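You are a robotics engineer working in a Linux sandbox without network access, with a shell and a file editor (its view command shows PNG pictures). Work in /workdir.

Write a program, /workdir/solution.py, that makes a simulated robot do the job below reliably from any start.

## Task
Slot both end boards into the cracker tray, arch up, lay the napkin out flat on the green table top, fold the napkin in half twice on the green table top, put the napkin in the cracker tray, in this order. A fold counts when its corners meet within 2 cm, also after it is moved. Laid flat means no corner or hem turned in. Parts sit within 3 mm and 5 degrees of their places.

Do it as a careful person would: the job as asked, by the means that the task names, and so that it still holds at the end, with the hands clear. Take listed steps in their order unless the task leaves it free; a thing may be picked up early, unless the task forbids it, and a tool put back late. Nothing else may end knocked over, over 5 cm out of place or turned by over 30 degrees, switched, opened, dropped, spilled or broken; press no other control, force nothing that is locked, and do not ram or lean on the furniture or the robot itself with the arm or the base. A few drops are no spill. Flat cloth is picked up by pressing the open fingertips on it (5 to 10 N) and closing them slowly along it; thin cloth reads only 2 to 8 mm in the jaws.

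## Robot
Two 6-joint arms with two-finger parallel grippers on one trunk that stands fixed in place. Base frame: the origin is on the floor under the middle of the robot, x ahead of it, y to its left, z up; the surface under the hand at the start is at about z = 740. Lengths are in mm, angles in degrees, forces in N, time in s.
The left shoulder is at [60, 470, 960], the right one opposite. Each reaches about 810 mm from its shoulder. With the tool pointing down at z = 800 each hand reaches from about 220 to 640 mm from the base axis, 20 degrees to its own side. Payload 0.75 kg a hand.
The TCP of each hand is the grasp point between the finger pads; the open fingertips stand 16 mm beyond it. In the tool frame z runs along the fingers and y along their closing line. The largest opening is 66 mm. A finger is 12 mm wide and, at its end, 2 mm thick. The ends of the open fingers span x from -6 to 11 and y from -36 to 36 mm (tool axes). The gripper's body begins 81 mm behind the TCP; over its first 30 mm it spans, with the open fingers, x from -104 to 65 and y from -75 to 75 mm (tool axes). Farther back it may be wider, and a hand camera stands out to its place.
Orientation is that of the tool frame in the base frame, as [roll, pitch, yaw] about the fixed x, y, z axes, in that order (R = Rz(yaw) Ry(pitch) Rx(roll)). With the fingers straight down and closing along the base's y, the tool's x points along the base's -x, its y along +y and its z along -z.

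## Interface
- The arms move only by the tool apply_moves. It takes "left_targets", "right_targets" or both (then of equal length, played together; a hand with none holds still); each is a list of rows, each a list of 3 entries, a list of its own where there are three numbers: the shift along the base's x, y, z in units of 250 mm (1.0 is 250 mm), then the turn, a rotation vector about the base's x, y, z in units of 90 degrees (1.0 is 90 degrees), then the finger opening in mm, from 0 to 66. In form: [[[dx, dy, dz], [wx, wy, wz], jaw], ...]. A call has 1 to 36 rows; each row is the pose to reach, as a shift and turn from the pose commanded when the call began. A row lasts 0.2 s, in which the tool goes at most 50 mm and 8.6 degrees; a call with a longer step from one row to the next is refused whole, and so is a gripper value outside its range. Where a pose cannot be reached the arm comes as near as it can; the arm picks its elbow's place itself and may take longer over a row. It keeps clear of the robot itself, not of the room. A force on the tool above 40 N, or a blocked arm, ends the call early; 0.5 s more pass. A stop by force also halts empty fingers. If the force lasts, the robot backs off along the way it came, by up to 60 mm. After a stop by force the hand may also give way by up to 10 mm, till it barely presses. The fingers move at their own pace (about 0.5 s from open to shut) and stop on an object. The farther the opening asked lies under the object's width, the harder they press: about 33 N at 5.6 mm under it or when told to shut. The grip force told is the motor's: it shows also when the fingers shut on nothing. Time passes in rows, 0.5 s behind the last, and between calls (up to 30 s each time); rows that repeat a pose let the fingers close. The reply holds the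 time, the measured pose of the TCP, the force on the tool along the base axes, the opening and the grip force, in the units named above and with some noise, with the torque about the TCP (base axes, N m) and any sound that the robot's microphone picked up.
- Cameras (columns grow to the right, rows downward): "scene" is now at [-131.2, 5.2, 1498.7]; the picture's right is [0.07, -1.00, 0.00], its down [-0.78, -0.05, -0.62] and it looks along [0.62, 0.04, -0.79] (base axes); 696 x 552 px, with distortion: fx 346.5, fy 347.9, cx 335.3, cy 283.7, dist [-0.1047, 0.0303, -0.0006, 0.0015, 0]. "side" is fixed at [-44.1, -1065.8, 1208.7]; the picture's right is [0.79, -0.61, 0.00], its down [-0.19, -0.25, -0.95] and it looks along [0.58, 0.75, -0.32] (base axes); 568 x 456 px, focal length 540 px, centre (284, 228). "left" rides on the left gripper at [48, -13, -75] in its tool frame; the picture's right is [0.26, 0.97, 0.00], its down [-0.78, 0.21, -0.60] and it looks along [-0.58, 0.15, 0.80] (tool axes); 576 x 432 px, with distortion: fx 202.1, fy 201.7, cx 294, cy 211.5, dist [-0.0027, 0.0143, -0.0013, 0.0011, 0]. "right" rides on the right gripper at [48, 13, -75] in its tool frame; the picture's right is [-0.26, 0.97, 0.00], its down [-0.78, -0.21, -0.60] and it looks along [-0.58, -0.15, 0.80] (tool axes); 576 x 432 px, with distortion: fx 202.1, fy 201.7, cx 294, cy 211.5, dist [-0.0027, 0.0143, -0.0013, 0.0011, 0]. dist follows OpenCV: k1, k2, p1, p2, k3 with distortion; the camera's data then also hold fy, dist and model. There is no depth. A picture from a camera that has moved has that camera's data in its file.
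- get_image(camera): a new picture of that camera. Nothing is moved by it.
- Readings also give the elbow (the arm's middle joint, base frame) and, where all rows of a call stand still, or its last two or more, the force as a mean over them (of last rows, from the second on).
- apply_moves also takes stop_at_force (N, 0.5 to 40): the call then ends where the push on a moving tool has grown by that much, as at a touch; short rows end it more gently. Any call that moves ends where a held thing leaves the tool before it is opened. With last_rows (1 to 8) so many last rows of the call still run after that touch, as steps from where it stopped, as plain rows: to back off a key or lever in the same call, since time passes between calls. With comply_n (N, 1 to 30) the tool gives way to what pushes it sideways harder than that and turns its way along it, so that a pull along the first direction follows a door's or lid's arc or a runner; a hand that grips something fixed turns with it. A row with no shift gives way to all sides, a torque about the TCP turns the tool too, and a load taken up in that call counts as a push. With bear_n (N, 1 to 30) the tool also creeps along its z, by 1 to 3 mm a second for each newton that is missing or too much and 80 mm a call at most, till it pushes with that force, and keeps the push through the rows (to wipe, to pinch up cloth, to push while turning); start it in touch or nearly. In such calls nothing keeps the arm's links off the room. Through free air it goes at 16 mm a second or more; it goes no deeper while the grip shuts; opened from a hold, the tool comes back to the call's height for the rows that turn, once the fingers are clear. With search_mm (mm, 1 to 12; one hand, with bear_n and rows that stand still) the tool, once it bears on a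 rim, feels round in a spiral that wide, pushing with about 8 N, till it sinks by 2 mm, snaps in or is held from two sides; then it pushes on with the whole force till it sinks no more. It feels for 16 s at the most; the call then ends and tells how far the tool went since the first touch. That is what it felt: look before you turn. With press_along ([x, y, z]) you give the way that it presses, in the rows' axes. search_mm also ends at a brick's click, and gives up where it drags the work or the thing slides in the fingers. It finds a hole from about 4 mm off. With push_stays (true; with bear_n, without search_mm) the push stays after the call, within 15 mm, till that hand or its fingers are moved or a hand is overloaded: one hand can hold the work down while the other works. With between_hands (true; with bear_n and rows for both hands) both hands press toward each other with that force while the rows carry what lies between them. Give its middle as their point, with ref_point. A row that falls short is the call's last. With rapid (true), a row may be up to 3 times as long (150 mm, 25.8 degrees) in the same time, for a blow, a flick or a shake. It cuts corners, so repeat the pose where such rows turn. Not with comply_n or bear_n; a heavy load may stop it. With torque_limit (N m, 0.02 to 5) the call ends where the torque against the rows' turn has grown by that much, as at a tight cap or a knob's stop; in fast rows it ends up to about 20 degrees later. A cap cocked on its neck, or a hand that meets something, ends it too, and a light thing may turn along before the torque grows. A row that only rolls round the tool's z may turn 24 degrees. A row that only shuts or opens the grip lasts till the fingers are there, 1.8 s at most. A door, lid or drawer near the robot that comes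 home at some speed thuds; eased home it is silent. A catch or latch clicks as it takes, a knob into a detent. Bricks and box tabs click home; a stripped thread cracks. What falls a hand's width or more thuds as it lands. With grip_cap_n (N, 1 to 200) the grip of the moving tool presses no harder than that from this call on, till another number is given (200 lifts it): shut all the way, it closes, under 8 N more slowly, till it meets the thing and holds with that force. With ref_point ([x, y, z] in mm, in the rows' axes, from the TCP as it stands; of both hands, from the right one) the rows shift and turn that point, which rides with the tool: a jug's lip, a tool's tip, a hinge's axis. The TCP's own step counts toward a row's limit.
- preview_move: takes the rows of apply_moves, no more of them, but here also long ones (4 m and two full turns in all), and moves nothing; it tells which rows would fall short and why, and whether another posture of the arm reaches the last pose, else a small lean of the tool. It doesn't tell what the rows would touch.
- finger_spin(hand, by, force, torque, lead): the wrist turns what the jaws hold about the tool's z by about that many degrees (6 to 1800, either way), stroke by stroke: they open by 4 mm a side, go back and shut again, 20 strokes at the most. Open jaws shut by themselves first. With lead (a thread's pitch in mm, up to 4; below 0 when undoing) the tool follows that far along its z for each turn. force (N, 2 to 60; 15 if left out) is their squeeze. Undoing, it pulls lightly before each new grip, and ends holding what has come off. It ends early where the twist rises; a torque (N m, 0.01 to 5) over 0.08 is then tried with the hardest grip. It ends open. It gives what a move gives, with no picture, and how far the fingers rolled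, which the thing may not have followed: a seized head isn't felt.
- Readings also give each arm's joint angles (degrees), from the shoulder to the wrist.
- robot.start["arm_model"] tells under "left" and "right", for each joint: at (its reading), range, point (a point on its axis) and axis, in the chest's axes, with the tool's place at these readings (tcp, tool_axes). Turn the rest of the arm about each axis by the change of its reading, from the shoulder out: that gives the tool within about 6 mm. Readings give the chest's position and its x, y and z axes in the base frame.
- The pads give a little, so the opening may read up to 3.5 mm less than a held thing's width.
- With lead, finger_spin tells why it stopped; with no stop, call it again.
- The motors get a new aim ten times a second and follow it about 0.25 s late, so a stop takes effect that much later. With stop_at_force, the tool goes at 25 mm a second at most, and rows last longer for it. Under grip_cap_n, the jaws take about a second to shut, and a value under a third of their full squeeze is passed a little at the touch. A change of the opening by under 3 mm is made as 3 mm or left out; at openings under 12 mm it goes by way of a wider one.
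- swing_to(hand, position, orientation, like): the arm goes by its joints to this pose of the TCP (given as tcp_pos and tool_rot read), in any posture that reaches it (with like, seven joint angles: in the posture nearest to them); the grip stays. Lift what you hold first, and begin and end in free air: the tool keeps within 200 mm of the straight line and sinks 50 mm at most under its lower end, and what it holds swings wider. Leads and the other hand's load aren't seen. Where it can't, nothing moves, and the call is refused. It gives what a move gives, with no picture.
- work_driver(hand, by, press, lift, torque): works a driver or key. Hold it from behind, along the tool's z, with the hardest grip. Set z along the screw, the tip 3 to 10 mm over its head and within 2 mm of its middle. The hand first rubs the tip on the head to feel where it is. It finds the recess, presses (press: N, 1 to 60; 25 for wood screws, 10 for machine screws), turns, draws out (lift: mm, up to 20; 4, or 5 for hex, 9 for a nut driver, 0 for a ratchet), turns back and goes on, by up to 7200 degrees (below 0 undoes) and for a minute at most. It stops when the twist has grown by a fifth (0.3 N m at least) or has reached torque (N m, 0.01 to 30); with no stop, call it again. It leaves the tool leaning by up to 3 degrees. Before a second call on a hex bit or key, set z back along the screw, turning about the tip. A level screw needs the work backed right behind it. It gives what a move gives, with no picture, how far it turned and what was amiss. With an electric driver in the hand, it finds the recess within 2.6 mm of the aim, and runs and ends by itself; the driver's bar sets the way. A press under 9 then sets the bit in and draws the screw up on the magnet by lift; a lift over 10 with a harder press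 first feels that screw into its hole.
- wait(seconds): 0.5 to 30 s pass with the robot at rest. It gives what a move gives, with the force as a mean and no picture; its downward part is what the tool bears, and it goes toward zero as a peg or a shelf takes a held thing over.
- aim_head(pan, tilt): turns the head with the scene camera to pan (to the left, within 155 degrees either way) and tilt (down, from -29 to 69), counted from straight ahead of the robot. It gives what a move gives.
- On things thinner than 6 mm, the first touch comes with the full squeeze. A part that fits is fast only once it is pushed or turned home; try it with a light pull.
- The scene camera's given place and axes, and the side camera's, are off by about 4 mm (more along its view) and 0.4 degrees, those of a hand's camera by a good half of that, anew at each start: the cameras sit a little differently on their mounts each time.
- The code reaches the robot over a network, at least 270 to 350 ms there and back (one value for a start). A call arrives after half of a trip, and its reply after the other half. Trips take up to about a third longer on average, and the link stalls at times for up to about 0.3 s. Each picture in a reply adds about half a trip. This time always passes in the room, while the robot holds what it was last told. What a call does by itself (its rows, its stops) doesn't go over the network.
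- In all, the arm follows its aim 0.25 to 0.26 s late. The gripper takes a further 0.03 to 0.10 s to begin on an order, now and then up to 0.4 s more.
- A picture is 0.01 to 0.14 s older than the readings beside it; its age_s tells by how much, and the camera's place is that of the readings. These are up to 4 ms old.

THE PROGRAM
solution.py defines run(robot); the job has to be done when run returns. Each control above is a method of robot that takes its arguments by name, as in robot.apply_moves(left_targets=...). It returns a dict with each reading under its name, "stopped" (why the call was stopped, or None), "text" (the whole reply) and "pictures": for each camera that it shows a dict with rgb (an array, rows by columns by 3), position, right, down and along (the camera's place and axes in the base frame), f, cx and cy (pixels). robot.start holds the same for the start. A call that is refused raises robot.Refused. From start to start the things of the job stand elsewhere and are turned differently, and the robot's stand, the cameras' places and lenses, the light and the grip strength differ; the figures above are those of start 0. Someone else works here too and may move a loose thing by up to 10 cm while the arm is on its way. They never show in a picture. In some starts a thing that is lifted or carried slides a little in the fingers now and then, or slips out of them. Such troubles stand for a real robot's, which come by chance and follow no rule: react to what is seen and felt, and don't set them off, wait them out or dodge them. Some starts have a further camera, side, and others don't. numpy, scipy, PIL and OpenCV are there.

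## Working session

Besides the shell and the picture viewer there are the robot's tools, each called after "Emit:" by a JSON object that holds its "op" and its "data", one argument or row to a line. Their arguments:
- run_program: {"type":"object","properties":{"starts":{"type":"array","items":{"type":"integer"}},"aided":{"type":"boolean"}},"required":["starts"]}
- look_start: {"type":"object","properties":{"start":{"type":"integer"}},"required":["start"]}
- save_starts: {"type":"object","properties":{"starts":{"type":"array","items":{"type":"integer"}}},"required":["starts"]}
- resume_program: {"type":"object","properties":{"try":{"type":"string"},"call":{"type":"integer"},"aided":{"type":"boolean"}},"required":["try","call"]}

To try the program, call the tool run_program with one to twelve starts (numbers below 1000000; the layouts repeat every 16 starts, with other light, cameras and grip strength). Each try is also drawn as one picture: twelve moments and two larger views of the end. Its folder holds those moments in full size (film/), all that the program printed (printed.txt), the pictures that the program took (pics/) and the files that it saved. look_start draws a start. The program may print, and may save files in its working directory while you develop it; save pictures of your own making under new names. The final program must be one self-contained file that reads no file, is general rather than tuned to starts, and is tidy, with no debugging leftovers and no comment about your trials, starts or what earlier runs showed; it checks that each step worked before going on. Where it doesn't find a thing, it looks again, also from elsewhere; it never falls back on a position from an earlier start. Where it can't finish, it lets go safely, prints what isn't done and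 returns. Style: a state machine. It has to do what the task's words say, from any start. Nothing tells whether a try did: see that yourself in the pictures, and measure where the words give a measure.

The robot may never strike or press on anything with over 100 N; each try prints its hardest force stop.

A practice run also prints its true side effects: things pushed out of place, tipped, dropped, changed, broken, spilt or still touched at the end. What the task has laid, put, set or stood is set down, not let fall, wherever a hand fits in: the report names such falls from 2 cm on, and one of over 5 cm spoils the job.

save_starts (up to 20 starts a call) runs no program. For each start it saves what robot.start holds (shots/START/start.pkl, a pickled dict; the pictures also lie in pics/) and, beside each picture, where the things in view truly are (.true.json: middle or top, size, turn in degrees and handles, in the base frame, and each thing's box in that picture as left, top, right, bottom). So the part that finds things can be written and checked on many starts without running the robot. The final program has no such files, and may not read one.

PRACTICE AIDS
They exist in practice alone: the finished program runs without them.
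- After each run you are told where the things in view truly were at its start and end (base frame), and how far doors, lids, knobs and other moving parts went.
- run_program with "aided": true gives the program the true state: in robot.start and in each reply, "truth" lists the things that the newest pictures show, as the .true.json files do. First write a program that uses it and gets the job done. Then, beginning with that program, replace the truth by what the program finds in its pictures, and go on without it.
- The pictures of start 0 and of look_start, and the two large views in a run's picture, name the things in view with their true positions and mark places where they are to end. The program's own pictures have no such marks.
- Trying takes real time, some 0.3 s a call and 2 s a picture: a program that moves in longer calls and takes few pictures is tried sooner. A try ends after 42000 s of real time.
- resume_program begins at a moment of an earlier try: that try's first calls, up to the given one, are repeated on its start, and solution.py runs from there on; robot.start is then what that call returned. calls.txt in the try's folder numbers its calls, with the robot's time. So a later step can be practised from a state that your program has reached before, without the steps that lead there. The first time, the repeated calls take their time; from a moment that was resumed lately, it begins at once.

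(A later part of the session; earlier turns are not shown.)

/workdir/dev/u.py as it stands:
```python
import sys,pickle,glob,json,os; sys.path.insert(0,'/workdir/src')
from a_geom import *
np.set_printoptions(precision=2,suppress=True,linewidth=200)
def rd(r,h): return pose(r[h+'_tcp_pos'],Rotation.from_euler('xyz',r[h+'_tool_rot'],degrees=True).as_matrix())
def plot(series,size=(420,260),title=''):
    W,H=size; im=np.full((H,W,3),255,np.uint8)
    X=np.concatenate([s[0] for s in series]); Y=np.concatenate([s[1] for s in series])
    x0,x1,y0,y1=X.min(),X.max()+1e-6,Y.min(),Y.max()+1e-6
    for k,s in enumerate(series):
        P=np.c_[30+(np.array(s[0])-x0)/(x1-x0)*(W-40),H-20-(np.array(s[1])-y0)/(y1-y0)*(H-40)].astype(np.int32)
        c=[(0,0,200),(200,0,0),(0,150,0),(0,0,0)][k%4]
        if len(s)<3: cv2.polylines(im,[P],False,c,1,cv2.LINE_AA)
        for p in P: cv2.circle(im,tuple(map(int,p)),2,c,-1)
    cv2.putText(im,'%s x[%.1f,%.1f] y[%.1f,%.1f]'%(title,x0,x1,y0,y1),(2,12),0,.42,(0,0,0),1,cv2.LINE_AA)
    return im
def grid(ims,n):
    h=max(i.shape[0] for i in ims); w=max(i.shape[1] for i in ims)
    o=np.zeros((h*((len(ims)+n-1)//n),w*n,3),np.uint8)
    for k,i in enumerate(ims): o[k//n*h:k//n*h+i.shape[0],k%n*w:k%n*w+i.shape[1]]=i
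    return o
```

```bash
cd /workdir; cat src/i_hands.py src/c_robot.py
```

```text
# ---------------------------------------------------------------- handling cloth

PINCH_FORCE, THINNEST_CLOTH, THICKEST_CLOTH, HEM_DIP = 12.0, 1.0, 16.0, 5.0

# Spreads of a corner's tips that are left alone, as the hand camera reads them, and the openings that narrow wider ones.
NEAT_SPREAD, GATHER_GAPS = 17.0, (14.0, 10.0, 8.0, 6.0)
TIDY_SPREAD, TIDY_GAPS = 18.5, (14.0, 12.0, 10.0, 6.0, 6.0)
IRON_FORCE = 10.0


def holds_cloth(arm):
    return arm.jaw == 0 and THINNEST_CLOTH < arm.gap <= THICKEST_CLOTH


class Hands:
    """What the fingers do with cloth."""

    def __init__(self, rig):
        self.rig = rig

    def approach(self, poses, jaw):
        self.hover(poses, jaw)
        self.lower(poses)

    def hover(self, poses, jaw):
        """Takes the hands over these poses: together, or one by one where they get in each other's way."""
        goals = {arm: shifted(T, UP * 45) for arm, T in poses.items()}
        try:
            self.rig.travel(goals, jaw=jaw, height=860)
        except Setback:
            self.rig.park(*goals)
            for arm, T in goals.items():
                self.rig.travel({arm: T}, jaw=jaw, height=860)

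    def lower(self, poses):
        self.rig.move({arm: shifted(T, UP * (arm.floor + 12)) for arm, T in poses.items()}, speed=120)
        self.rig.move({arm: shifted(T, UP * (arm.floor + 3)) for arm, T in poses.items()}, speed=50)

    def feel_floor(self, arms):
        """Notes the height at which the fingertips read when they bear on the table."""
        for arm in arms:
            edge = apply(arm.pose, box([-1.0, 9.4], [0.0], [TIP]))[:, 2].min() - TABLE_Z - 0.5
            arm.floor = float(np.clip(edge, -7.0, arm.floor + 4.0))

    def bear(self, rows, force, **options):
        """Bears on the table through rows of (pose, opening) for each arm."""
        return self.rig.play({arm: [(arm.joints(T), jaw) for T, jaw in steps] for arm, steps in rows.items()},
                             bear_n=force, press_along=DOWN, **options)

    @staticmethod
    def righted(arm, angle):
        """The arm's pose, tipped by as much of this angle as a row and the arm's reach allow."""
        poses = (tipped(arm.pose, part * np.clip(angle, -7, 7)) for part in (1.0, 0.7, 0.4))
        return next((T for T in poses if arm.slack(T) > 0), arm.pose)

    def pinch(self, arms, gap, force, creep=(0.0, 0.0, 0.0)):
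        """Bears on the cloth with both open fingertips alike and shuts them; returns the arms that hold nothing."""
        self.bear({arm: [(arm.pose, gap)] * 3 for arm in arms}, force)
        level = {arm: self.righted(arm, -1.3 * tilt_of(arm.pose)) for arm in arms}
        self.bear({arm: [(T, gap)] * 3 + [(shifted(T, creep), 0.0)] for arm, T in level.items()}, force)
        if any(arm.gap > THICKEST_CLOTH for arm in arms):
            self.bear({arm: [(arm.pose, 0.0)] for arm in arms}, force)
        self.feel_floor(arms)
        return [arm for arm in arms if not holds_cloth(arm)]

    def take(self, poses):
        """Pinches the cloth with these poses and lifts it a little; a hand that misses tries once more."""
        self.approach(poses, PINCH_GAP)
        empty = self.pinch(poses, PINCH_GAP, PINCH_FORCE)
        if empty:
            self.bear({arm: [(arm.pose, PINCH_GAP + 8)] for arm in empty}, 6)
            empty = self.pinch(empty, PINCH_GAP + 8, PINCH_FORCE + 4)
        if empty:
            self.unpinch(poses)
            raise Setback("the fingers did not get hold of the napkin")
        self.follow({arm: [shifted(arm.pose, UP * 18)] for arm in poses}, speed=80)

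    def sight(self, arm, corner, outward, find):
        """What find makes of a corner of the folded napkin in a picture of the hand above it."""
        found = find(self.rig.look(arm), corner + UP * (arm.floor + 2), outward)
        if found is None:
            raise Setback("the napkin's corner is not where it was")
        return found

    def tips(self, arm, corner, outward):
        """The middle between a corner's outermost tips, on the level given; how far those lie apart, and how far any two."""
        tips = self.sight(arm, corner, outward, find_tips)
        width, *to_top = spatial.distance.pdist(tips)
        return np.r_[tips[:2, :2].mean(axis=0), corner[2]], width, max([width - 2, *to_top])

    def pin(self, arm, T):
        """Holds the napkin down until this hand is moved again; fingers that close on a corner would squeeze it out."""
        self.lower({arm: T})
        self.bear({arm: [(arm.pose, STROKE_GAP)] * 3}, 6, push_stays=True)

    def straddle(self, arm, T, goal, outward, gap=WIDE_GAP):
        """Sets the open fingertips down on either side of a corner, with their middle on this point."""
        aim = goal
        for attempt in range(4):
            if attempt:
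                self.rig.move({arm: shifted(arm.pose, UP * 16)}, speed=50)
            T = shifted(T, (aim - tip_of(T)) * [1, 1, 0])
            self.lower({arm: T})
            self.rig.settle({arm: shifted(T, UP * (arm.floor + 3))}, 2.0, 1)
            self.bear({arm: [(arm.pose, gap)] * 3}, 6)
            miss = (arm.tip - goal) * [1, 1, 0]
            if abs(np.cross(miss, outward)[2]) < 5 and abs(miss @ outward) < 3.5:
                break
            aim = aim - 0.6 * miss

    def nudge(self, arm, T, goal, outward, wide, narrow):
        """Closes the fingers part way about the tips of a corner's layers, which slides them together."""
        self.straddle(arm, T, goal, outward, wide)
        level = self.righted(arm, -1.3 * tilt_of(arm.pose))
        self.bear({arm: [(level, wide)] * 2 + [(level, jaw) for jaw in np.linspace(wide, narrow, 6)[1:]]}, 6)
        self.bear({arm: [(arm.pose, narrow), (arm.pose, narrow + 14)]}, 4)
        self.rig.move({arm: shifted(arm.pose, UP * 16)}, speed=50)

    def gather(self, poses, pinning, arm, corner, outward, neat):
        """Nudges the tips of a corner's layers together, if they lie farther apart than is neat; returns how far they then do."""
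        self.hover(poses, {pinning: STROKE_GAP, arm: WIDE_GAP})
        corner, width, spread = self.tips(arm, corner, outward)
        for gap in GATHER_GAPS:
            if width < neat:
                break
            if not pinning.pressing:
                self.pin(pinning, poses[pinning])
            self.nudge(arm, poses[arm], corner - outward * GATHER_DEPTH, outward, WIDE_GAP, gap)
            self.rig.move({arm: shifted(poses[arm], UP * 45)}, jaw=WIDE_GAP, hold=2)
            corner, width, spread = self.tips(arm, corner, outward)
        self.rise([pinning] if pinning.pressing else [])
        return spread

    def iron(self, arm, poses):
        """Bears on a crease in each of these poses while the fingertips part along it."""
        self.hover({arm: poses[0]}, STROKE_GAP)
        for T in poses:
            self.rig.move({arm: shifted(T, UP * 35)}, jaw=STROKE_GAP, speed=120)
            self.lower({arm: T})
            self.bear({arm: [(arm.pose, STROKE_GAP)] * 3}, IRON_FORCE)
            level = self.righted(arm, -1.3 * tilt_of(arm.pose))
            self.bear({arm: [(level, jaw) for jaw in (STROKE_GAP, *np.linspace(STROKE_GAP, WIDE_GAP, 7), WIDE_GAP)]}, IRON_FORCE)
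            self.rig.move({arm: shifted(arm.pose, UP * 35)}, speed=100)

    def tidy(self, arm, T, wide, outward, narrow):
        """Reaches into the tray and nudges the tips of a corner's layers together there."""
        over = shifted(T, UP * (BOARD_HEIGHT + 8))
        self.rig.travel({arm: over}, jaw=wide, height=820)
        self.nudge(arm, T, tip_of(T), outward, wide, narrow)
        self.rig.move({arm: over}, speed=110)

    def bite(self, poses, pinning, arm, corner, outward):
        """Shuts the fingers on all layers of a corner, from the bare table on either side, and lifts it a little."""
        self.hover(poses, {pinning: STROKE_GAP, arm: WIDE_GAP})
        self.pin(pinning, poses[pinning])
        self.straddle(arm, poses[arm], self.sight(arm, corner, outward, find_corner) - outward * BITE_DEPTH, outward)
        if self.pinch([arm], WIDE_GAP, PINCH_FORCE, -5 * outward):
            raise Setback("the fingers did not get hold of the napkin's corner")
        self.rise([pinning])
        self.rig.park(pinning)
        self.follow({arm: [shifted(arm.pose, UP * 22)]}, speed=80)

    def twist(self, arm, first, last):
        """Turns the cloth on the table under both open fingertips."""
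        self.approach({arm: first}, WIDE_GAP)
        self.bear({arm: [(arm.pose, WIDE_GAP)] * 3}, 4)
        self.bear({arm: [(self.righted(arm, -1.3 * tilt_of(arm.pose)), WIDE_GAP)] * 2}, 4)
        self.rig.move({arm: shifted(last, UP * (arm.pose[2, 3] - first[2, 3]))}, speed=80, hold=1, bear_n=4, press_along=DOWN)
        self.rise([arm])

    def smooth(self, arm, first, last):
        """Skims the cloth from the first pose to the last, and presses on it there."""
        self.approach({arm: first}, STROKE_GAP)
        self.rig.move({arm: shifted(last, UP * (arm.floor + 4))}, speed=40, hold=1)
        self.bear({arm: [(arm.pose, STROKE_GAP)] * 8}, PINCH_FORCE)
        self.rise([arm])

    def follow(self, paths, first=0, last=None, **options):
        """Moves along a stretch of planned paths with the cloth in the fingers."""
        reply = self.rig.move({arm: path[first:last] for arm, path in paths.items()}, **options)
        if not all(map(holds_cloth, paths)):
            raise Setback("the napkin slipped from the fingers")
        if reply["stopped"] or any(apart(arm.pose, path[first:last][-1])[0] > 40 for arm, path in paths.items()):
            raise Setback("the hands fell short with the napkin")

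    def lay_fold(self, paths):
        """Lifts cloth by its fold line, lets it come to rest and lays it down."""
        self.follow(paths, 0, -4, speed=130, hold=3)
        self.follow(paths, -4, None, speed=110)

    def lay_out(self, paths, lay):
        """Lays down cloth that hangs from near its leading end, and draws that straight with the leading fingertips."""
        self.follow(paths, 0, -6, speed=130, hold=3)
        self.follow(paths, -6, -3, speed=110)
        self.follow(paths, -3, None if lay.over_edge else -1, speed=60)
        if lay.over_edge:
            self.release(paths, gap=PINCH_GAP)
            return
        self.bear({arm: [(arm.pose, 0.0)] * 2 for arm in paths}, 4)
        rows = {}
        for arm, (*_, down, end) in paths.items():
            first = self.righted(arm, -HEM_DIP * np.sign(down[:3, 1] @ lay.travel) - tilt_of(arm.pose))
            end = shifted(end, UP * (tip_of(first) - tip_of(end))[2])
            last = next((T for T in [tipped(end, tilt_of(first) - tilt_of(end))] if arm.slack(T) > 0), end)
            rows[arm] = [(first, 0.0)] + [(blend(first, last, part), DRAW_GAP) for part in (0, 0.25, 0.5, 0.75, 1, 1)]
        self.bear(rows, 4)
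        self.rise(paths)

    def stretch(self, moving, holding):
        """Draws one hand away from the other until the cloth between them is taut."""
        pair = Pair({arm: arm.pose for arm in (moving, holding)})
        outward = pair.outward(moving)
        if pair.span < WHOLE_SPAN - 20:
            self.rig.move({moving: [moving.nearest(shifted(moving.pose, outward * step)) for step in (-8, 3)]}, speed=50, hold=1)
            taut = moving.nearest(shifted(moving.pose, outward * (WHOLE_SPAN - pair.span)))
            if moving.slack(taut) > 0:
                self.rig.move({moving: taut}, speed=25, stop_at_force=5)
        if not (holds_cloth(moving) and holds_cloth(holding)):
            raise Setback("the napkin slipped from the fingers")

    def rise(self, arms, sweep=(0.0, 0.0, 0.0)):
        if arms:
            self.rig.move({arm: [arm.nearest(shifted(arm.pose, sweep + UP * height)) for height in (6, 70)] for arm in arms},
                          speed=110)

    def release(self, arms, sweep=(0.0, 0.0, 0.0), gap=16.0):
        """Opens the fingers and draws them off the cloth."""
        if arms:
            self.rig.grip(arms, gap)
        self.rise(arms, sweep)

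    def unpinch(self, arms):
        """Opens the fingers on the table, so that they smooth out what they had drawn up, and lifts them."""
        self.bear({arm: [(arm.pose, 0.0)] * 2 + [(arm.pose, PINCH_GAP)] for arm in arms}, 5)
        self.rise(arms)

    def draw(self, strokes):
        """Sets the fingertips on the cloth and slides it over the table along these paths."""
        self.approach({arm: path[0] for arm, path in strokes.items()}, STROKE_GAP)
        self.bear({arm: [(arm.pose, STROKE_GAP)] * 2 for arm in strokes}, 4)
        self.rig.move({arm: [shifted(T, (arm.pose - path[0])[:3, 3]) for T in path[1:]] for arm, path in strokes.items()},
                      speed=100, hold=1, bear_n=4, press_along=DOWN)
        self.rise(strokes)


# ---------------------------------------------------------------- the robot

class Setback(Exception):
    """A step did not work out; the state machine looks again and decides what to do."""


JOINT_AXES = (2, 1, 1, 2, 1, 2)
JOINT_GIVE = np.array([0.046, 0.016, 0.021, 0.0, 0.0, 0.0])
PAD_X = 4.2
CAMERA_AT = np.array([48.0, 0.0, -75.0])
BLADE = np.vstack([box([-1.0, 9.4], [0.0, 0.8], [TIP]),
                   [[-17.2, 4.4, -30], [22.5, 4.4, -30], [-13.0, 20.0, -30], [17.4, 23.5, -30]]])
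FINGER_COVER = [np.vstack([box([-1, 10], [0, 2], [TIP]), box([-25], [6, 12], [-54]),
                           box([22], [4, 24], [-32]), box([24], [4, 30], [-62])]),
                np.vstack([box([-25, 22], [6, 58], [-70, -40]), box([31], [8, 44], [-70, -46])])]
HAND_COVER = [box([-35, 65], [-78, 78], [-125, -68]), box([-110, 40], [-35, 35], [-215, -100])]


def command_for(q, side):
    """What the soft joints must be told so as to stand at q, on this side (-1 to 1) of their dead bands."""
    upper = rot_y(q[1])
    fore = upper @ rot_y(q[2])
    levers = np.array([upper[0] @ UPPER_ARM, FOREARM * fore[0, 2],
                       WRIST_TO_TCP * (fore @ rot_z(q[3]) @ rot_y(q[4]))[0, 2]]) / FOREARM
    shoulder, elbow = levers @ [1.0, 0.7, 0.3], levers @ [0.0, 1.0, 0.45]
    return q - [0, shoulder, 0.68 * elbow, 0, 0, 0] + side * [0.25, 0.18 + 0.43 * abs(shoulder), 0.5, 0.15, 0.22, 0.2]


def finger_parts(parts, gap):
    return [(part + [0, gap / 2, 0]) * [1, side, 1] for side in (1, -1) for part in parts]


def tool_pose(point, yaw, lean=0.0, toward=None):
    """The tool with its x toward the bearing yaw and its fingers leaning toward another (or the same) bearing."""
    toward = yaw if toward is None else toward
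    return pose(point, turn(-heading(toward + 90) * lean) @ rot_z(yaw + 180) @ rot_y(180))


def tool_yaw(T):
    """The yaw that tool_pose was given for this pose."""
    axis = np.cross(T[:3, 2], -UP)
    return yaw_of(turn(unit(axis) * math.degrees(math.acos(np.clip(-T[2, 2], -1, 1)))) @ T[:3, :3])


def viewing_pose(target, eye, yaw, slant=0.0):
    """The tool with its camera at eye and the target this many degrees off the fingers' line, toward the tool's -x."""
    start = tool_pose((0, 0, 0), yaw, -slant, yaw + 180)[:3, :3]
    have, want = start @ rot_y(-slant)[:, 2], unit(np.asarray(target) - eye)
    rotation = turn(unit(np.cross(have, want)) * math.degrees(math.acos(np.clip(have @ want, -1, 1)))) @ start
    return pose(eye - rotation @ CAMERA_AT, rotation)


def camera_pose(picture):
    u, _, v = np.linalg.svd(np.column_stack([picture["right"], picture["down"], picture["along"]]))
    return pose(picture["position"], u @ v)


class Arm:
    """One arm: its readings, and what is known about the errors in them."""

    def __init__(self, name, reply):
        self.name, self.jaw = name, 66.0
        self.offsets, self.mount = np.zeros(6), np.eye(4)
        self.side, self.floor, self.pressing = np.zeros(6), 0.0, False
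        self.read(reply)

    def read(self, reply):
        rotation = Rotation.from_euler("xyz", reply[self.name + "_tool_rot"], degrees=True).as_matrix()
        self.reading = pose(reply[self.name + "_tcp_pos"], rotation)
        self.gap, self.force = reply[self.name + "_finger_gap"], np.array(reply[self.name + "_force"], float)
        told = np.delete(reply[self.name + "_joint angles"], 2) * ([-1, 1, 1, -1, 1, -1] if self.name == "left" else 1)
        exact = joints_for(self.name, self.reading)
        self.q = exact if exact is not None and np.abs(exact - told).max() < 1.5 else told

    @property
    def pose(self):
        return forward(self.name, self.q + self.offsets)

    @property
    def tip(self):
        return apply(self.pose, [PAD_X, 0, TIP])

    def joints(self, T):
        q = joints_for(self.name, T)
        if q is None:
            raise Setback(f"a pose is out of the {self.name} arm's reach")
        return q - self.offsets

    def commanded(self):
        """The pose that the arm has been told, which lies inside the table while it bears on that."""
        if not self.pressing:
            return forward(self.name, command_for(self.q, self.side))
        levers = np.array([forward(self.name, self.q + step)[:3, 3] - self.reading[:3, 3] for step in np.eye(6)])
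        return forward(self.name, command_for(self.q, np.zeros(6)) - JOINT_GIVE * (levers @ self.force))

    def lead(self, rows):
        """The poses to command for rows of (joint angles, opening), each joint led through its dead band."""
        last, commands = self.q, []
        for q, jaw in rows:
            push = np.clip(np.abs(q - last) / 0.08 - 0.5, 0, 1)
            self.side, last = self.side + push * (np.sign(q - last) - self.side), np.where(push > 0, q, last)
            commands.append((forward(self.name, command_for(q, self.side)), jaw))
        return commands

    def slack(self, T):
        """Degrees left to the nearest joint's end or the wrist's straight posture; below 0 out of reach."""
        q = joints_for(self.name, T)
        if q is None:
            return -90.0
        q = q - self.offsets
        return min(np.min(q - JOINT_LOW), np.min(JOINT_HIGH - q), q[4] - 8.0)

    def follows(self, path):
        """Whether no joint has to swing round between these poses."""
        return np.abs(np.diff([self.joints(T) for T in path], axis=0)).max(initial=0) < 75

    def nearest(self, T):
        """This pose, leaning outward as much as it takes to bring it within reach."""
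        axis = -heading(bearing(T[:3, 3] - SHOULDER[self.name]) + 90)
        leaning = (pose(T[:3, 3], turn(axis * lean) @ T[:3, :3]) for lean in (0, 4, 8, -8, 14, -14, 22, 32))
        return next((P for P in leaning if self.slack(P) > 1), T)

    def route(self, A, B):
        """Poses from A to B that turn about the vertical, the way that the wrist allows."""
        a, b = self.joints(A), self.joints(B)
        likely = (b - a) @ [1, 0, 0, -0.5, 0, -1]
        swing, poses = likely + wrap(tool_yaw(B) - tool_yaw(A) - likely), [A]
        for part in (0.2, 0.4, 0.6, 0.8):
            T = blend(A @ pose(rotation=A[:3, :3].T @ rot_z(part * swing) @ A[:3, :3]),
                      B @ pose(rotation=B[:3, :3].T @ rot_z((part - 1) * swing) @ B[:3, :3]), part)
            inward, plain = heading(bearing(SHOULDER[self.name] - T[:3, 3])), a + part * (b - a)
            nearer = (shifted(T, inward * step) for step in (0, 15, 30, 60, 90))
            poses.append(next((P for P in nearer if self.slack(P) > 1 and np.abs(self.joints(P) - plain).max() < 60),
                              forward(self.name, plain + self.offsets)))
        return poses + [B]

    def covers(self):
        """Convex hulls round the arm's links, in the base frame."""
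        q = self.q + self.offsets
        upper = pose(SHOULDER[self.name], rot_z(q[0]) @ rot_y(q[1]))
        fore = upper @ pose(UPPER_ARM, rot_y(q[2]))
        return ([apply(upper, box([-35, 35], [-55, 55], [-60, 330])),
                 apply(fore, box([-35, 35], [-50, 50], [-90, 130])), apply(fore, box([-38, 38], [-35, 35], [130, 330]))]
                + [apply(self.pose, part) for part in HAND_COVER + finger_parts(FINGER_COVER, self.gap)])


class Rig:
    """Moves the arms to true poses and takes pictures with calibrated cameras."""

    def __init__(self, robot):
        self.robot = robot
        self.left, self.right = Arm("left", robot.start), Arm("right", robot.start)
        self.head_error, self.head_doubt = np.eye(4), (5.0, 0.4)

    def call(self, control, **arguments):
        try:
            reply = getattr(self.robot, control)(**arguments)
        except self.robot.Refused as refusal:
            raise Setback(f"{control} was refused: {refusal}") from None
        if "left_tcp_pos" in reply:
            self.left.read(reply)
            self.right.read(reply)
        return reply

    def look(self, arm=None, shift=1.0, twist=0.4):
        """A picture from an arm's camera, or from the scene camera."""
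        name = "scene" if arm is None else arm.name
        picture = self.call("get_image", camera=name)["pictures"][name]
        if arm is None:
            shot = Shot(picture, Frame(camera_pose(picture) @ self.head_error, Play(*self.head_doubt)))
        else:
            hand = Frame(arm.pose, Play(shift, twist))
            shot = Shot(picture, Frame(inverse(arm.reading) @ camera_pose(picture) @ arm.mount, parent=hand))
            shot.hand = hand
            for part in finger_parts(FINGER_COVER, arm.gap):
                shot.hide(apply(arm.pose, part), 3)
        for other in (self.left, self.right):
            for part in other.covers() if other is not arm else ():
                shot.hide(part, 2)
        shot.trim_hidden()
        return shot

    def play(self, tracks, **options):
        """Runs rows (joint angles, opening) per arm, with long steps parted and in as many calls as it takes."""
        pressing, commands = "bear_n" in options, {}
        for arm in tracks:
            arm.pressing &= not pressing
            commands[arm], arm.pressing = [(arm.commanded(), arm.jaw)], pressing
        for rows in zip(*[arm.lead(rows) for arm, rows in tracks.items()]):
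            count = math.ceil(max(np.max(np.divide(apart(done[-1][0], T), [48.0, 8.3]), initial=0.1)
                                  for done, (T, _) in zip(commands.values(), rows)))
            for done, (T, jaw) in zip(commands.values(), rows):
                done += [(blend(done[-1][0], T, (k + 1) / count), jaw) for k in range(count)]
        for first in range(0, max(map(len, commands.values())) - 1, 36):
            parts = {arm: rows[first:first + 37] for arm, rows in commands.items()}
            reply = self.call("apply_moves", **options, **{arm.name + "_targets": [
                [((T[:3, 3] - start[:3, 3]) / 250).tolist(), (turn_vector(T[:3, :3] @ start[:3, :3].T) / 90).tolist(), float(jaw)]
                for T, jaw in rows] for arm, ((start, _), *rows) in parts.items()})
            for arm, rows in parts.items():
                arm.jaw = rows[-1][1]
            if reply["stopped"] or any(apart(arm.reading, rows[-1][0])[0] > 70 for arm, rows in parts.items()):
                break
        return reply

    def move(self, paths, jaw=None, speed=170.0, hold=0, by_joints=False, **options):
        """Moves arms together along paths of true poses, at this many mm a second at most."""
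        paths = {arm: [arm.pose] + (path if isinstance(path, list) else [path]) for arm, path in paths.items()}
        tracks = {arm: [] for arm in paths}
        for leg in range(1, len(next(iter(paths.values())))):
            curves = {arm: self.curve(arm, *path[leg - 1:leg + 1], by_joints) for arm, path in paths.items()}
            count = max(self.row_count(arm, curve, speed) for arm, curve in curves.items())
            for arm, curve in curves.items():
                opening = arm.jaw if jaw is None else jaw.get(arm, arm.jaw) if isinstance(jaw, dict) else jaw
                tracks[arm] += [(curve((k + 1) / count), opening) for k in range(count)]
        return self.play({arm: rows + rows[-1:] * hold for arm, rows in tracks.items()}, **options)

    @staticmethod
    def curve(arm, A, B, by_joints):
        if by_joints:
            a, b = arm.joints(A), arm.joints(B)
            return lambda part: a + part * (b - a)
        return lambda part: arm.joints(blend(A, B, part))

    @staticmethod
    def row_count(arm, curve, speed):
        poses = [forward(arm.name, curve(part)) for part in np.linspace(0, 1, 7)]
        length, angle = 6 * np.max([apart(a, b) for a, b in zip(poses, poses[1:])], axis=0)
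        return max(math.ceil(length / min(speed * 0.2, 36.0)), math.ceil(angle / 6.2), 1)

    def settle(self, goals, within=1.5, tries=2):
        """Corrects the arms until they stand this close to their goals."""
        for _ in range(tries):
            off = {arm: T for arm, T in goals.items() if np.dot(apart(arm.pose, T), [1.0, 1.5]) > within}
            if off:
                self.move(off, speed=80)

    def travel(self, goals, jaw=None, height=900.0):
        """Takes arms to poses by way of a safe height."""
        paths = {}
        for arm, goal in goals.items():
            paths[arm] = arm.route(*(self.raised(arm, T, height) for T in (arm.pose, goal))) + [goal]
        reply = self.move(paths, jaw, by_joints=True)
        for arm, goal in goals.items():
            if reply["stopped"] or apart(arm.pose, goal)[0] > 30:
                raise Setback(f"the {arm.name} arm did not arrive")

    def park(self, *arms):
        """Takes the hands up and aside, out of the scene camera's view of the table."""
        goals = {arm: tool_pose([270, 480 if arm is self.left else -520, 1080], 180) for arm in arms}
        goals = {arm: T for arm, T in goals.items() if apart(arm.pose, T)[0] > 30}
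        try:
            if goals:
                self.travel(goals)
        except Setback:
            for arm in goals:
                away = unit((arm.pose[:3, 3] - (self.right if arm is self.left else self.left).pose[:3, 3]) * [0.3, 1, 0])
                self.move({arm: [arm.nearest(shifted(arm.pose, away * step + UP * step / 3)) for step in (45, 90)]})
            for arm, T in goals.items():
                self.travel({arm: T})

    @staticmethod
    def raised(arm, T, height):
        for part in (1.0, 0.75, 0.5, 0.25):
            higher = shifted(T, UP * part * max(height - T[2, 3], 0))
            if arm.slack(higher) > 0:
                return higher
        return T

    def grip(self, arms, jaw, **options):
        """Opens or shuts the fingers where the hands stand."""
        return self.play({arm: [(arm.q, jaw)] * 2 for arm in arms}, **options)
```

```bash
cd /workdir; sed -n 20,62p runs/096_start125/calls.txt | cut -c1-260; cat runs/096_start125/printed.txt | cut -c1-900 | head -60
```

```text
20 44.0 s get_image
21 46.0 s apply_moves
22 47.2 s apply_moves
23 48.6 s apply_moves
24 50.2 s apply_moves
25 51.6 s apply_moves
26 52.8 s apply_moves
27 54.3 s apply_moves
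28 55.7 s apply_moves
29 60.2 s apply_moves
30 60.5 s get_image
31 61.1 s get_image
32 62.0 s get_image
33 66.8 s apply_moves
34 67.1 s get_image
35 72.0 s apply_moves
36 72.2 s get_image
37 81.8 s apply_moves
38 84.6 s apply_moves
39 84.9 s get_image
40 85.4 s get_image
41 87.5 s apply_moves
42 88.5 s apply_moves
43 89.5 s apply_moves
44 90.8 s apply_moves
45 91.9 s apply_moves
46 92.9 s apply_moves
47 94.3 s apply_moves
48 96.0 s apply_moves
49 98.0 s apply_moves
50 106.2 s apply_moves
51 110.1 s apply_moves
52 111.5 s apply_moves
53 112.9 s apply_moves
54 117.3 s apply_moves
55 117.7 s get_image
56 118.3 s get_image
57 119.3 s get_image
58 123.2 s apply_moves
59 123.5 s get_image
60 128.4 s apply_moves
61 128.7 s get_image
62 136.9 s apply_moves
orient; fetch board; seat board; setback: Setback('the right arm did not arrive')
count boards; find board; pass board; setback: Setback('the right arm did not arrive')
count boards; find board; pass board; take back; setback: Setback('the board is out of reach')
count boards; take back; setback: Setback('the board is out of reach')
count boards; take back; setback: Setback('the board is out of reach')
count boards; take back; setback: Setback('the board is out of reach')
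count boards; take back; setback: Setback('the board is out of reach')
count boards; take back; setback: Setback('the board is out of reach')
count boards; give up; 
b?fp?fpt?t?t?t?t?t?tg 0  [ 99 118 126 161 207 217]
calls 140 sim 306 real 244
```

```bash
cd /workdir/dev; cat v.py | head -80; cat trace.py; cat e43.py; cat harness.py
```

```text
from u import *
import re
for f in sorted(glob.glob('/workdir/src/[b-y]_*.py')): exec(compile(open(f).read(),f,'exec'))
def draw(shot,bodies,others=(),k=2,crop=None):
    im=cv2.resize(shot.rgb[:,:,::-1].astype(np.uint8),None,fx=k,fy=k,interpolation=cv2.INTER_CUBIC)
    for c in cv2.findContours(shot.hidden,cv2.RETR_LIST,cv2.CHAIN_APPROX_NONE)[0]: cv2.polylines(im,[c*k],True,(255,128,0),1)
    A=[]
    for b in bodies:
        e=Edges(shot,b,list(bodies)+list(others))
        if not len(e.at): continue
        e.seek_edge(1.5); A.append(e.at)
        for p,w,m in zip(e.at,e.weight/e.density,e.misses()):
            cv2.circle(im,tuple(np.round(((p+.5)*k-.5)*16).astype(int)),14,(255,255,0) if w>.3 and abs(m)<.8 else (0,0,255),-1,cv2.LINE_AA,4)
    if crop and A:
        A=np.vstack(A); a=np.maximum((A.min(0)-crop)*k,0).astype(int); b=((A.max(0)+crop)*k).astype(int); im=im[a[1]:b[1],a[0]:b[0]]
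    return im
class Fake:
    class Refused(Exception): pass
    def __init__(s,start): s.start=start
    def get_image(s,camera): return {'pictures':s.start['pictures']}
def start_rig(s): return Rig(Fake(pickle.load(open(f'/workdir/shots/{s}/start.pkl','rb'))))
def start_truth(s): return json.load(open(f'/workdir/shots/{s}/pics/000_scene.true.json'))['things']
def load_log(run):
    d=glob.glob(f'/workdir/runs/{run}*')[0] if not os.path.isdir(run) else run
    L=pickle.load(open(d+'/log.pkl','rb')); files=sorted(glob.glob(d+'/pics/*.png'))
    by={}
    for f in files: by.setdefault(os.path.basename(f)[:-4].split('_')[1],[]).append(f)
    for cam,fs in by.items():
        ents=[e[2]['pictures'][cam] for e in L if cam in (e[2].get('pictures') or {})]
        for p,f in zip(ents[::-1],fs[::-1]): p['rgb']=cv2.imread(f)[:,:,::-1].copy(); p['file']=f
    return L
class Replay:
    class Refused(Exception): pass
    def __init__(s,L,at=0):
        s.L=L; s.k=at
        s.start=[e[2] for e in L[:at+1] if 'left_tcp_pos' in e[2]][-1]; s.truth=L[at][2].get('truth')
    def thing(s, name): return [t for t in s.truth or [] if t["name"] == name and "centre" in t]
    def __getattr__(s,name):
        def f(**k):
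            s.k+=1; n,_,r,_=s.L[s.k]
            assert n==name,(s.k,n,name)
            if 'refused' in r: raise s.Refused(r['refused'])
            if r.get('truth'): s.truth=r['truth']
            return r
        return f
def restore(rig, path):
    d = pickle.load(open(path, "rb")); rig.head_error = d["head"]; rig.head_doubt=(1.0,0.12)
    for a in (rig.left, rig.right): a.offsets, a.mount, a.side, a.jaw = d["arms"][a.name]
    return d["extra"]
def shot_at(L,k,state=None,**kw):
    g=Rig(Replay(L,k-1))
    if state: restore(g,state)
    cam=L[k][1]['camera']
    return g,g.look(None if cam=='scene' else getattr(g,cam),**kw)
def safe(f,*a,**k):
    try: f(*a,**k)
    except Exception as e: note('HOOK FAILED',repr(e))
def wrapm(owner,name,after=None,before=None):
    f=getattr(owner,name) if not isinstance(owner,dict) else owner[name]
    def g(*a,**k):
        if before: safe(before,*a,**k)
        try: r=f(*a,**k)
        except Setback as e:
            note('SETBACK in',name,e); raise
        if after: safe(after,r,*a,**k)
        return r
    if isinstance(owner,dict): owner[name]=g
    else: setattr(owner,name,g)
def tb():
    return [(t['name'][:5],t['centre'],t['yaw'],t['tilt']) for n in ('cracker tray','end board') for t in R.thing(n)]
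def keepjob(J):
    d=dict(head=J.rig.head_error,arms={a.name:(a.offsets,a.mount,a.side,a.jaw) for a in (J.left,J.right)},floor=(J.left.floor,J.right.floor),
      tray=None if J.tray is None else J.tray[0].frame.world,extra=None if J.tray is None else J.tray[0].frame.world,grip=J.joiner.grip,
      vars={k:v for k,v in vars(J).items() if k not in('haul','rig','arms','left','right','joiner','hands','tray','table','cloth','plan')})
    try: pickle.dump(d,open('state_%d.pkl'%(len(R.log)-1),'wb'))
    except Exception as e: note('keep failed',e)
    R.save()
def restorejob(J,path):
    d=pickle.load(open(path,'rb')); restore(J.rig,path); vars(J).update(d.get('vars',{}))
    J.visits={**dict.fromkeys(STATES,0),**J.visits}; J.setbacks={**dict.fromkeys(STATES,0),**J.setbacks}
    J.tray=tray_bodies(d['extra'],J.seated); J.joiner.grip=d.get('grip'); J.left.floor,J.right.floor=d.get('floor',(0,0))
def trace_states():
    for n in STATES:
        wrapm(Job,n,before=lambda J,n=n:(note('=====',n),keepjob(J)))
def watch_after(r,J,shots,free,others=()):
    held=[b for b in free if b.frame.parent is shots[0].hand]
    D=inverse(J.drift)@J.arm.pose
    note('watch',(r*100).round().tolist(),'drift',D[:3,3]-J.arm.pose[:3,3],turn_vector(J.drift[:3,:3].T))
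    note('   fit',[(b.frame.world[:3,3].round(1).tolist(),round(yaw_of(b.frame.world),1)) for b in free],[b.frame.play.change for b in held],'true',tb())
wrapm(Joiner,'measure',watch_after)
wrapm(Joiner,'go',lambda r,J,path,**k:note('go err',(inverse(J.drift)@J.arm.pose)[:3,3]-path[-1][:3,3],turn_vector((inverse(J.drift)@J.arm.pose)[:3,:3]@path[-1][:3,:3].T),'F',J.arm.force,'gap',J.arm.gap))
wrapm(Joiner,'take',lambda r,J,*a:note('took gap',J.arm.gap,'F',J.arm.force,J.grip[:3,3],tb()))
wrapm(Joiner,'pull',lambda r,J,*a:note('pulled',tb()))
wrapm(Joiner,'lift',lambda r,J,*a:note('lifted',J.arm.gap,tb()))
wrapm(Joiner,'seat',lambda r,J,*a:note('seated',tb()))
wrapm(globals(),'plan_pull',lambda r,*a:note('plan pull',r[0][1,3],yaw_of(r[0])))
wrapm(globals(),'calibrate',lambda r,rig,sc,views,t:note('calib',len(views),r[:3,3],yaw_of(r),rig.left.offsets,rig.right.offsets,tb()))
trace_states()
def nap():
    n=R.thing('napkin')
    return (n[0]['own_corners'],'top',n[0]['top_z'],'open',n[0]['lies_open']) if n else ('unseen',)
def naps():
    n=R.thing('napkin')
    if not n: return 'unseen'
    C=np.array(n[0]['own_corners']); D=spatial.distance.pdist(C)
    return ' '.join('(%d,%d,%d)'%(c[0],c[1],c[2]-740) for c in C)+' top %d open %.2f d %s'%(n[0]['top_z']-740,n[0]['lies_open'],np.sort(D).round().astype(int))
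def st(arms): return ' '.join('%s tip %s F %s gap %.1f fl %.1f'%(a.name[0],a.tip.round(),a.force.round(),a.gap,a.floor) for a in arms)
def view_after(r,J):
    c=J.cloth; note('VIEW',naps(),'stowed',J.table.stowed is not None,'near',J.table.near)
    if c is not None: note('   cloth',c.corners[:,:2].round().astype(int).tolist(),'len',c.lengths.round(),'blunt',c.blunt.round(),'rag',c.ragged.round(),'area %.2f skew %.0f flaws %.1f'%(c.share,c.skew,c.flaws()))
wrapm(Job,'view_napkin',view_after)
wrapm(Hands,'pinch',lambda r,H,poses,*a:note('pinch',st(poses),naps()))
wrapm(Hands,'follow',lambda r,H,paths,*a,**k:note('follow',st(paths),naps()))
wrapm(Hands,'release',lambda r,H,arms,*a,**k:note('released',naps()))
wrapm(Hands,'draw',lambda r,H,paths,*a,**k:note('drawn',naps()))
wrapm(Hands,'unpinch',lambda r,H,arms,*a,**k:note('unpinched',naps()))
wrapm(Hands,'stretch',lambda r,H,a,b:(note('stretched',st([a,b]),'span %.0f'%np.linalg.norm(a.tip-b.tip)),H.rig.look()))
def posenote(poses): return ' '.join('%s %s yaw %.0f lean %.0f%s'%(a.name[0],tip_of(T)[:2].round(),tool_yaw(T),math.degrees(math.acos(min(-T[2,2],1))),' askew'*bool(askew(T))) for a,T in poses.items())
wrapm(Hands,'take',before=lambda H,poses,*a,**k:note('take',posenote(poses)))
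wrapm(Hands,'draw',before=lambda H,S:note('stroke',*['%s by %s'%(posenote({a:P[0]}),(tip_of(P[-1])-tip_of(P[0]))[:2].round()) for a,P in S.items()]))
def laynote(lay): return 'end %s line %d travel %s run %d'%(lay.end[:2],lay.line,lay.travel[:2],lay.run)
wrapm(globals(),'plan_opening',lambda r,t,p,h,way:note('lay',laynote(r[0]),'FLIP' if r[0].way!=way else '',posenote({a:P[-1] for a,P in r[1].items()})))
wrapm(globals(),'plan_fold',lambda r,*a:note('lay',r and laynote(r[1])))
wrapm(Cloth,'edges',lambda r,*a:note('edges',[(round(float(c),1),a[:2].astype(int).tolist(),b[:2].astype(int).tolist()) for c,a,b in r[:3]]))
wrapm(Job,'inspect',lambda r,J:note('END',naps(),tb()))
wrapm(Hands,'lay_out',lambda r,H,paths,*a:note('laid out',naps()))
wrapm(Hands,"bear",lambda r,H,rows,f,**k:note('  bear',f,*['%s tip %s tilt %.1f gap %.1f'%(a.name[0],a.tip.round(1),tilt_of(a.pose),a.gap) for a in rows],naps()[-22:]))
wrapm(globals(),'find_corner',lambda r,s,c,o:note('corner',c,'->',r,'out',o[:2]))
wrapm(Hands,'twist',lambda r,H,*a:note('twisted',naps()),before=lambda H,a,A,B:note('twist',posenote({a:A}),posenote({a:B})))
wrapm(Hands,"bite",lambda r,H,P,pin,arm,*a:H.rig.look(arm),before=lambda H,P,*a:note("bite",posenote(P)))
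wrapm(Hands,'tips',lambda r,H,a,*k:note('sight',r[0][:2],'spread %.0f all %.0f'%r[1:],naps()))
wrapm(Hands,'straddle',lambda r,H,a,T,g,*o:note('straddled miss',(a.tip-g)[:2],naps()))
wrapm(Hands,"gather",before=lambda H,P,*a:note("gather",posenote(P)))
wrapm(Hands,'smooth',lambda r,H,*a:note('smoothed',naps()),before=lambda H,a,A,B:note('smooth',posenote({a:A}),posenote({a:B})))
wrapm(globals(),'plan_tidy',lambda r,t,a,c,o,s:note('plan_tidy',r and (posenote({a:r[0]}),r[1])))
wrapm(Job,'tidy',lambda r,J:note('END',naps(),tb()))
def bnote(T): 
    M=T@BOARD_MIDDLE; return '%s yaw %.0f tilt %.0f'%(M[:3,3].round(),yaw_of(M),math.degrees(math.acos(np.clip(M[2,2],-1,1))))
wrapm(globals(),'spot_board',lambda r,*a:note('spot',r and bnote(r[0]),tb()))
wrapm(Joiner,'locate',lambda r,J,*a:note('located',bnote(r),tb()))
wrapm(Joiner,'close_on',lambda r,J,*a:note('closed gap',J.arm.gap,J.grip[:3,3],tb()),before=lambda J,b,o,g,*a:note('close on',posenote({J.arm:b[0].frame.world@g}),g[:3,3]))
wrapm(Joiner,'pass_on',lambda r,J:(note('passed',J.helper.gap,J.helper.force,J.arm.force),J.rig.look()))
wrapm(Joiner,'turn_upright',lambda r,J:note('upright',bnote(r),J.helper.gap))
wrapm(globals(),'plan_picking',lambda r,a,b,o,m:m==1.0 and note('plan_picking',r is not None))
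wrapm(Hands,'iron',lambda r,H,*a:note('ironed',naps()),before=lambda H,a,P:note('iron',*[posenote({a:T}) for T in P]))
CAP=3000
def experiment(R):
    J=Job(R); J.deadline+=1e5; state='orient'; seq=''
    while state!='done':
        if time.time()-R.t0>CAP and state in("hang","drag","shove","turn","retrieve","peel"): seq+='$'; break
        seq+={'spread':'','check_fold':'','set_down':'!','shove':'i','smooth':'m','draw_back':'','stow':'T','fold':'F','fetch_board':'b','seat_board':'','orient':'','count_boards':'?','tidy':'y','inspect':'','tug':'u','turn_bias':'B','iron':'I'}.get(state,state[0])
        state=J.step(state)
    keepjob(J); print(); print(seq,J.steps_done,naps()[-26:])


# ================= dev harness (not part of the final program)
import pickle, time, traceback, os, sys
np.set_printoptions(precision=1, suppress=True, linewidth=200)
def _strip(r):
    r = dict(r)
    if r.get("pictures"): r["pictures"] = {k: {a: b for a, b in p.items() if a != "rgb"} for k, p in r["pictures"].items()}
    return r
class Recorder:
    def __init__(s, robot):
        s._r, s.start, s.Refused = robot, robot.start, robot.Refused
        s.log = [("start", {}, _strip(robot.start), 0)]; s.truth = robot.start.get("truth"); s.t0 = time.time(); s.time = robot.start.get("time", 0)
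        s.out = open("dev.txt", "w")
    def __getattr__(s, name):
        def f(**k):
            t = time.time()
            try: r = getattr(s._r, name)(**k)
            except s.Refused as e:
                s.log.append((name, k, {"refused": str(e)}, time.time() - t)); s.note("REFUSED", name, str(e)[:300]); raise
            s.log.append((name, k, _strip(r), time.time() - t))
            if r.get("truth"): s.truth = r["truth"]
            s.time = r.get("time", s.time)
            if r.get("stopped"): s.note("  stopped:", str(r["stopped"])[:200])
            for l in r.get("text", "").split("\n"):
                if "reach" in l or "sound" in l or "heard" in l: s.note("  text:", l[:200])
            return r
        return f
    def thing(s, name): return [t for t in s.truth or [] if t["name"] == name and "centre" in t]
    def note(s, *a):
        print("[%d t%.0f r%.0f]" % (len(s.log) - 1, s.time, time.time() - s.t0), *a, file=s.out); s.out.flush()
    def save(s): pickle.dump(s.log, open("log.pkl", "wb"))
R = None
def note(*a): R.note(*a)
def keep(rig, extra=None):
    pickle.dump(dict(head=rig.head_error, extra=extra, arms={a.name: (a.offsets, a.mount, a.side, a.jaw) for a in (rig.left, rig.right)}), open("state_%d.pkl" % (len(R.log) - 1), "wb"))
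    R.note("kept state")
def restore(rig, path):
    d = pickle.load(open(path, "rb")); rig.head_error = d["head"]; rig.head_doubt=(1.0,0.12)
    for a in (rig.left, rig.right): a.offsets, a.mount, a.side, a.jaw = d["arms"][a.name]
    return d["extra"]
def run(robot):
    global R
    R = Recorder(robot)
    try: experiment(R)
    except Exception:
        R.note(traceback.format_exc()); print(traceback.format_exc()[-150:])
    finally:
        R.save(); print("calls", len(R.log) - 1, "sim %.0f real %.0f" % (R.time, time.time() - R.t0))
```

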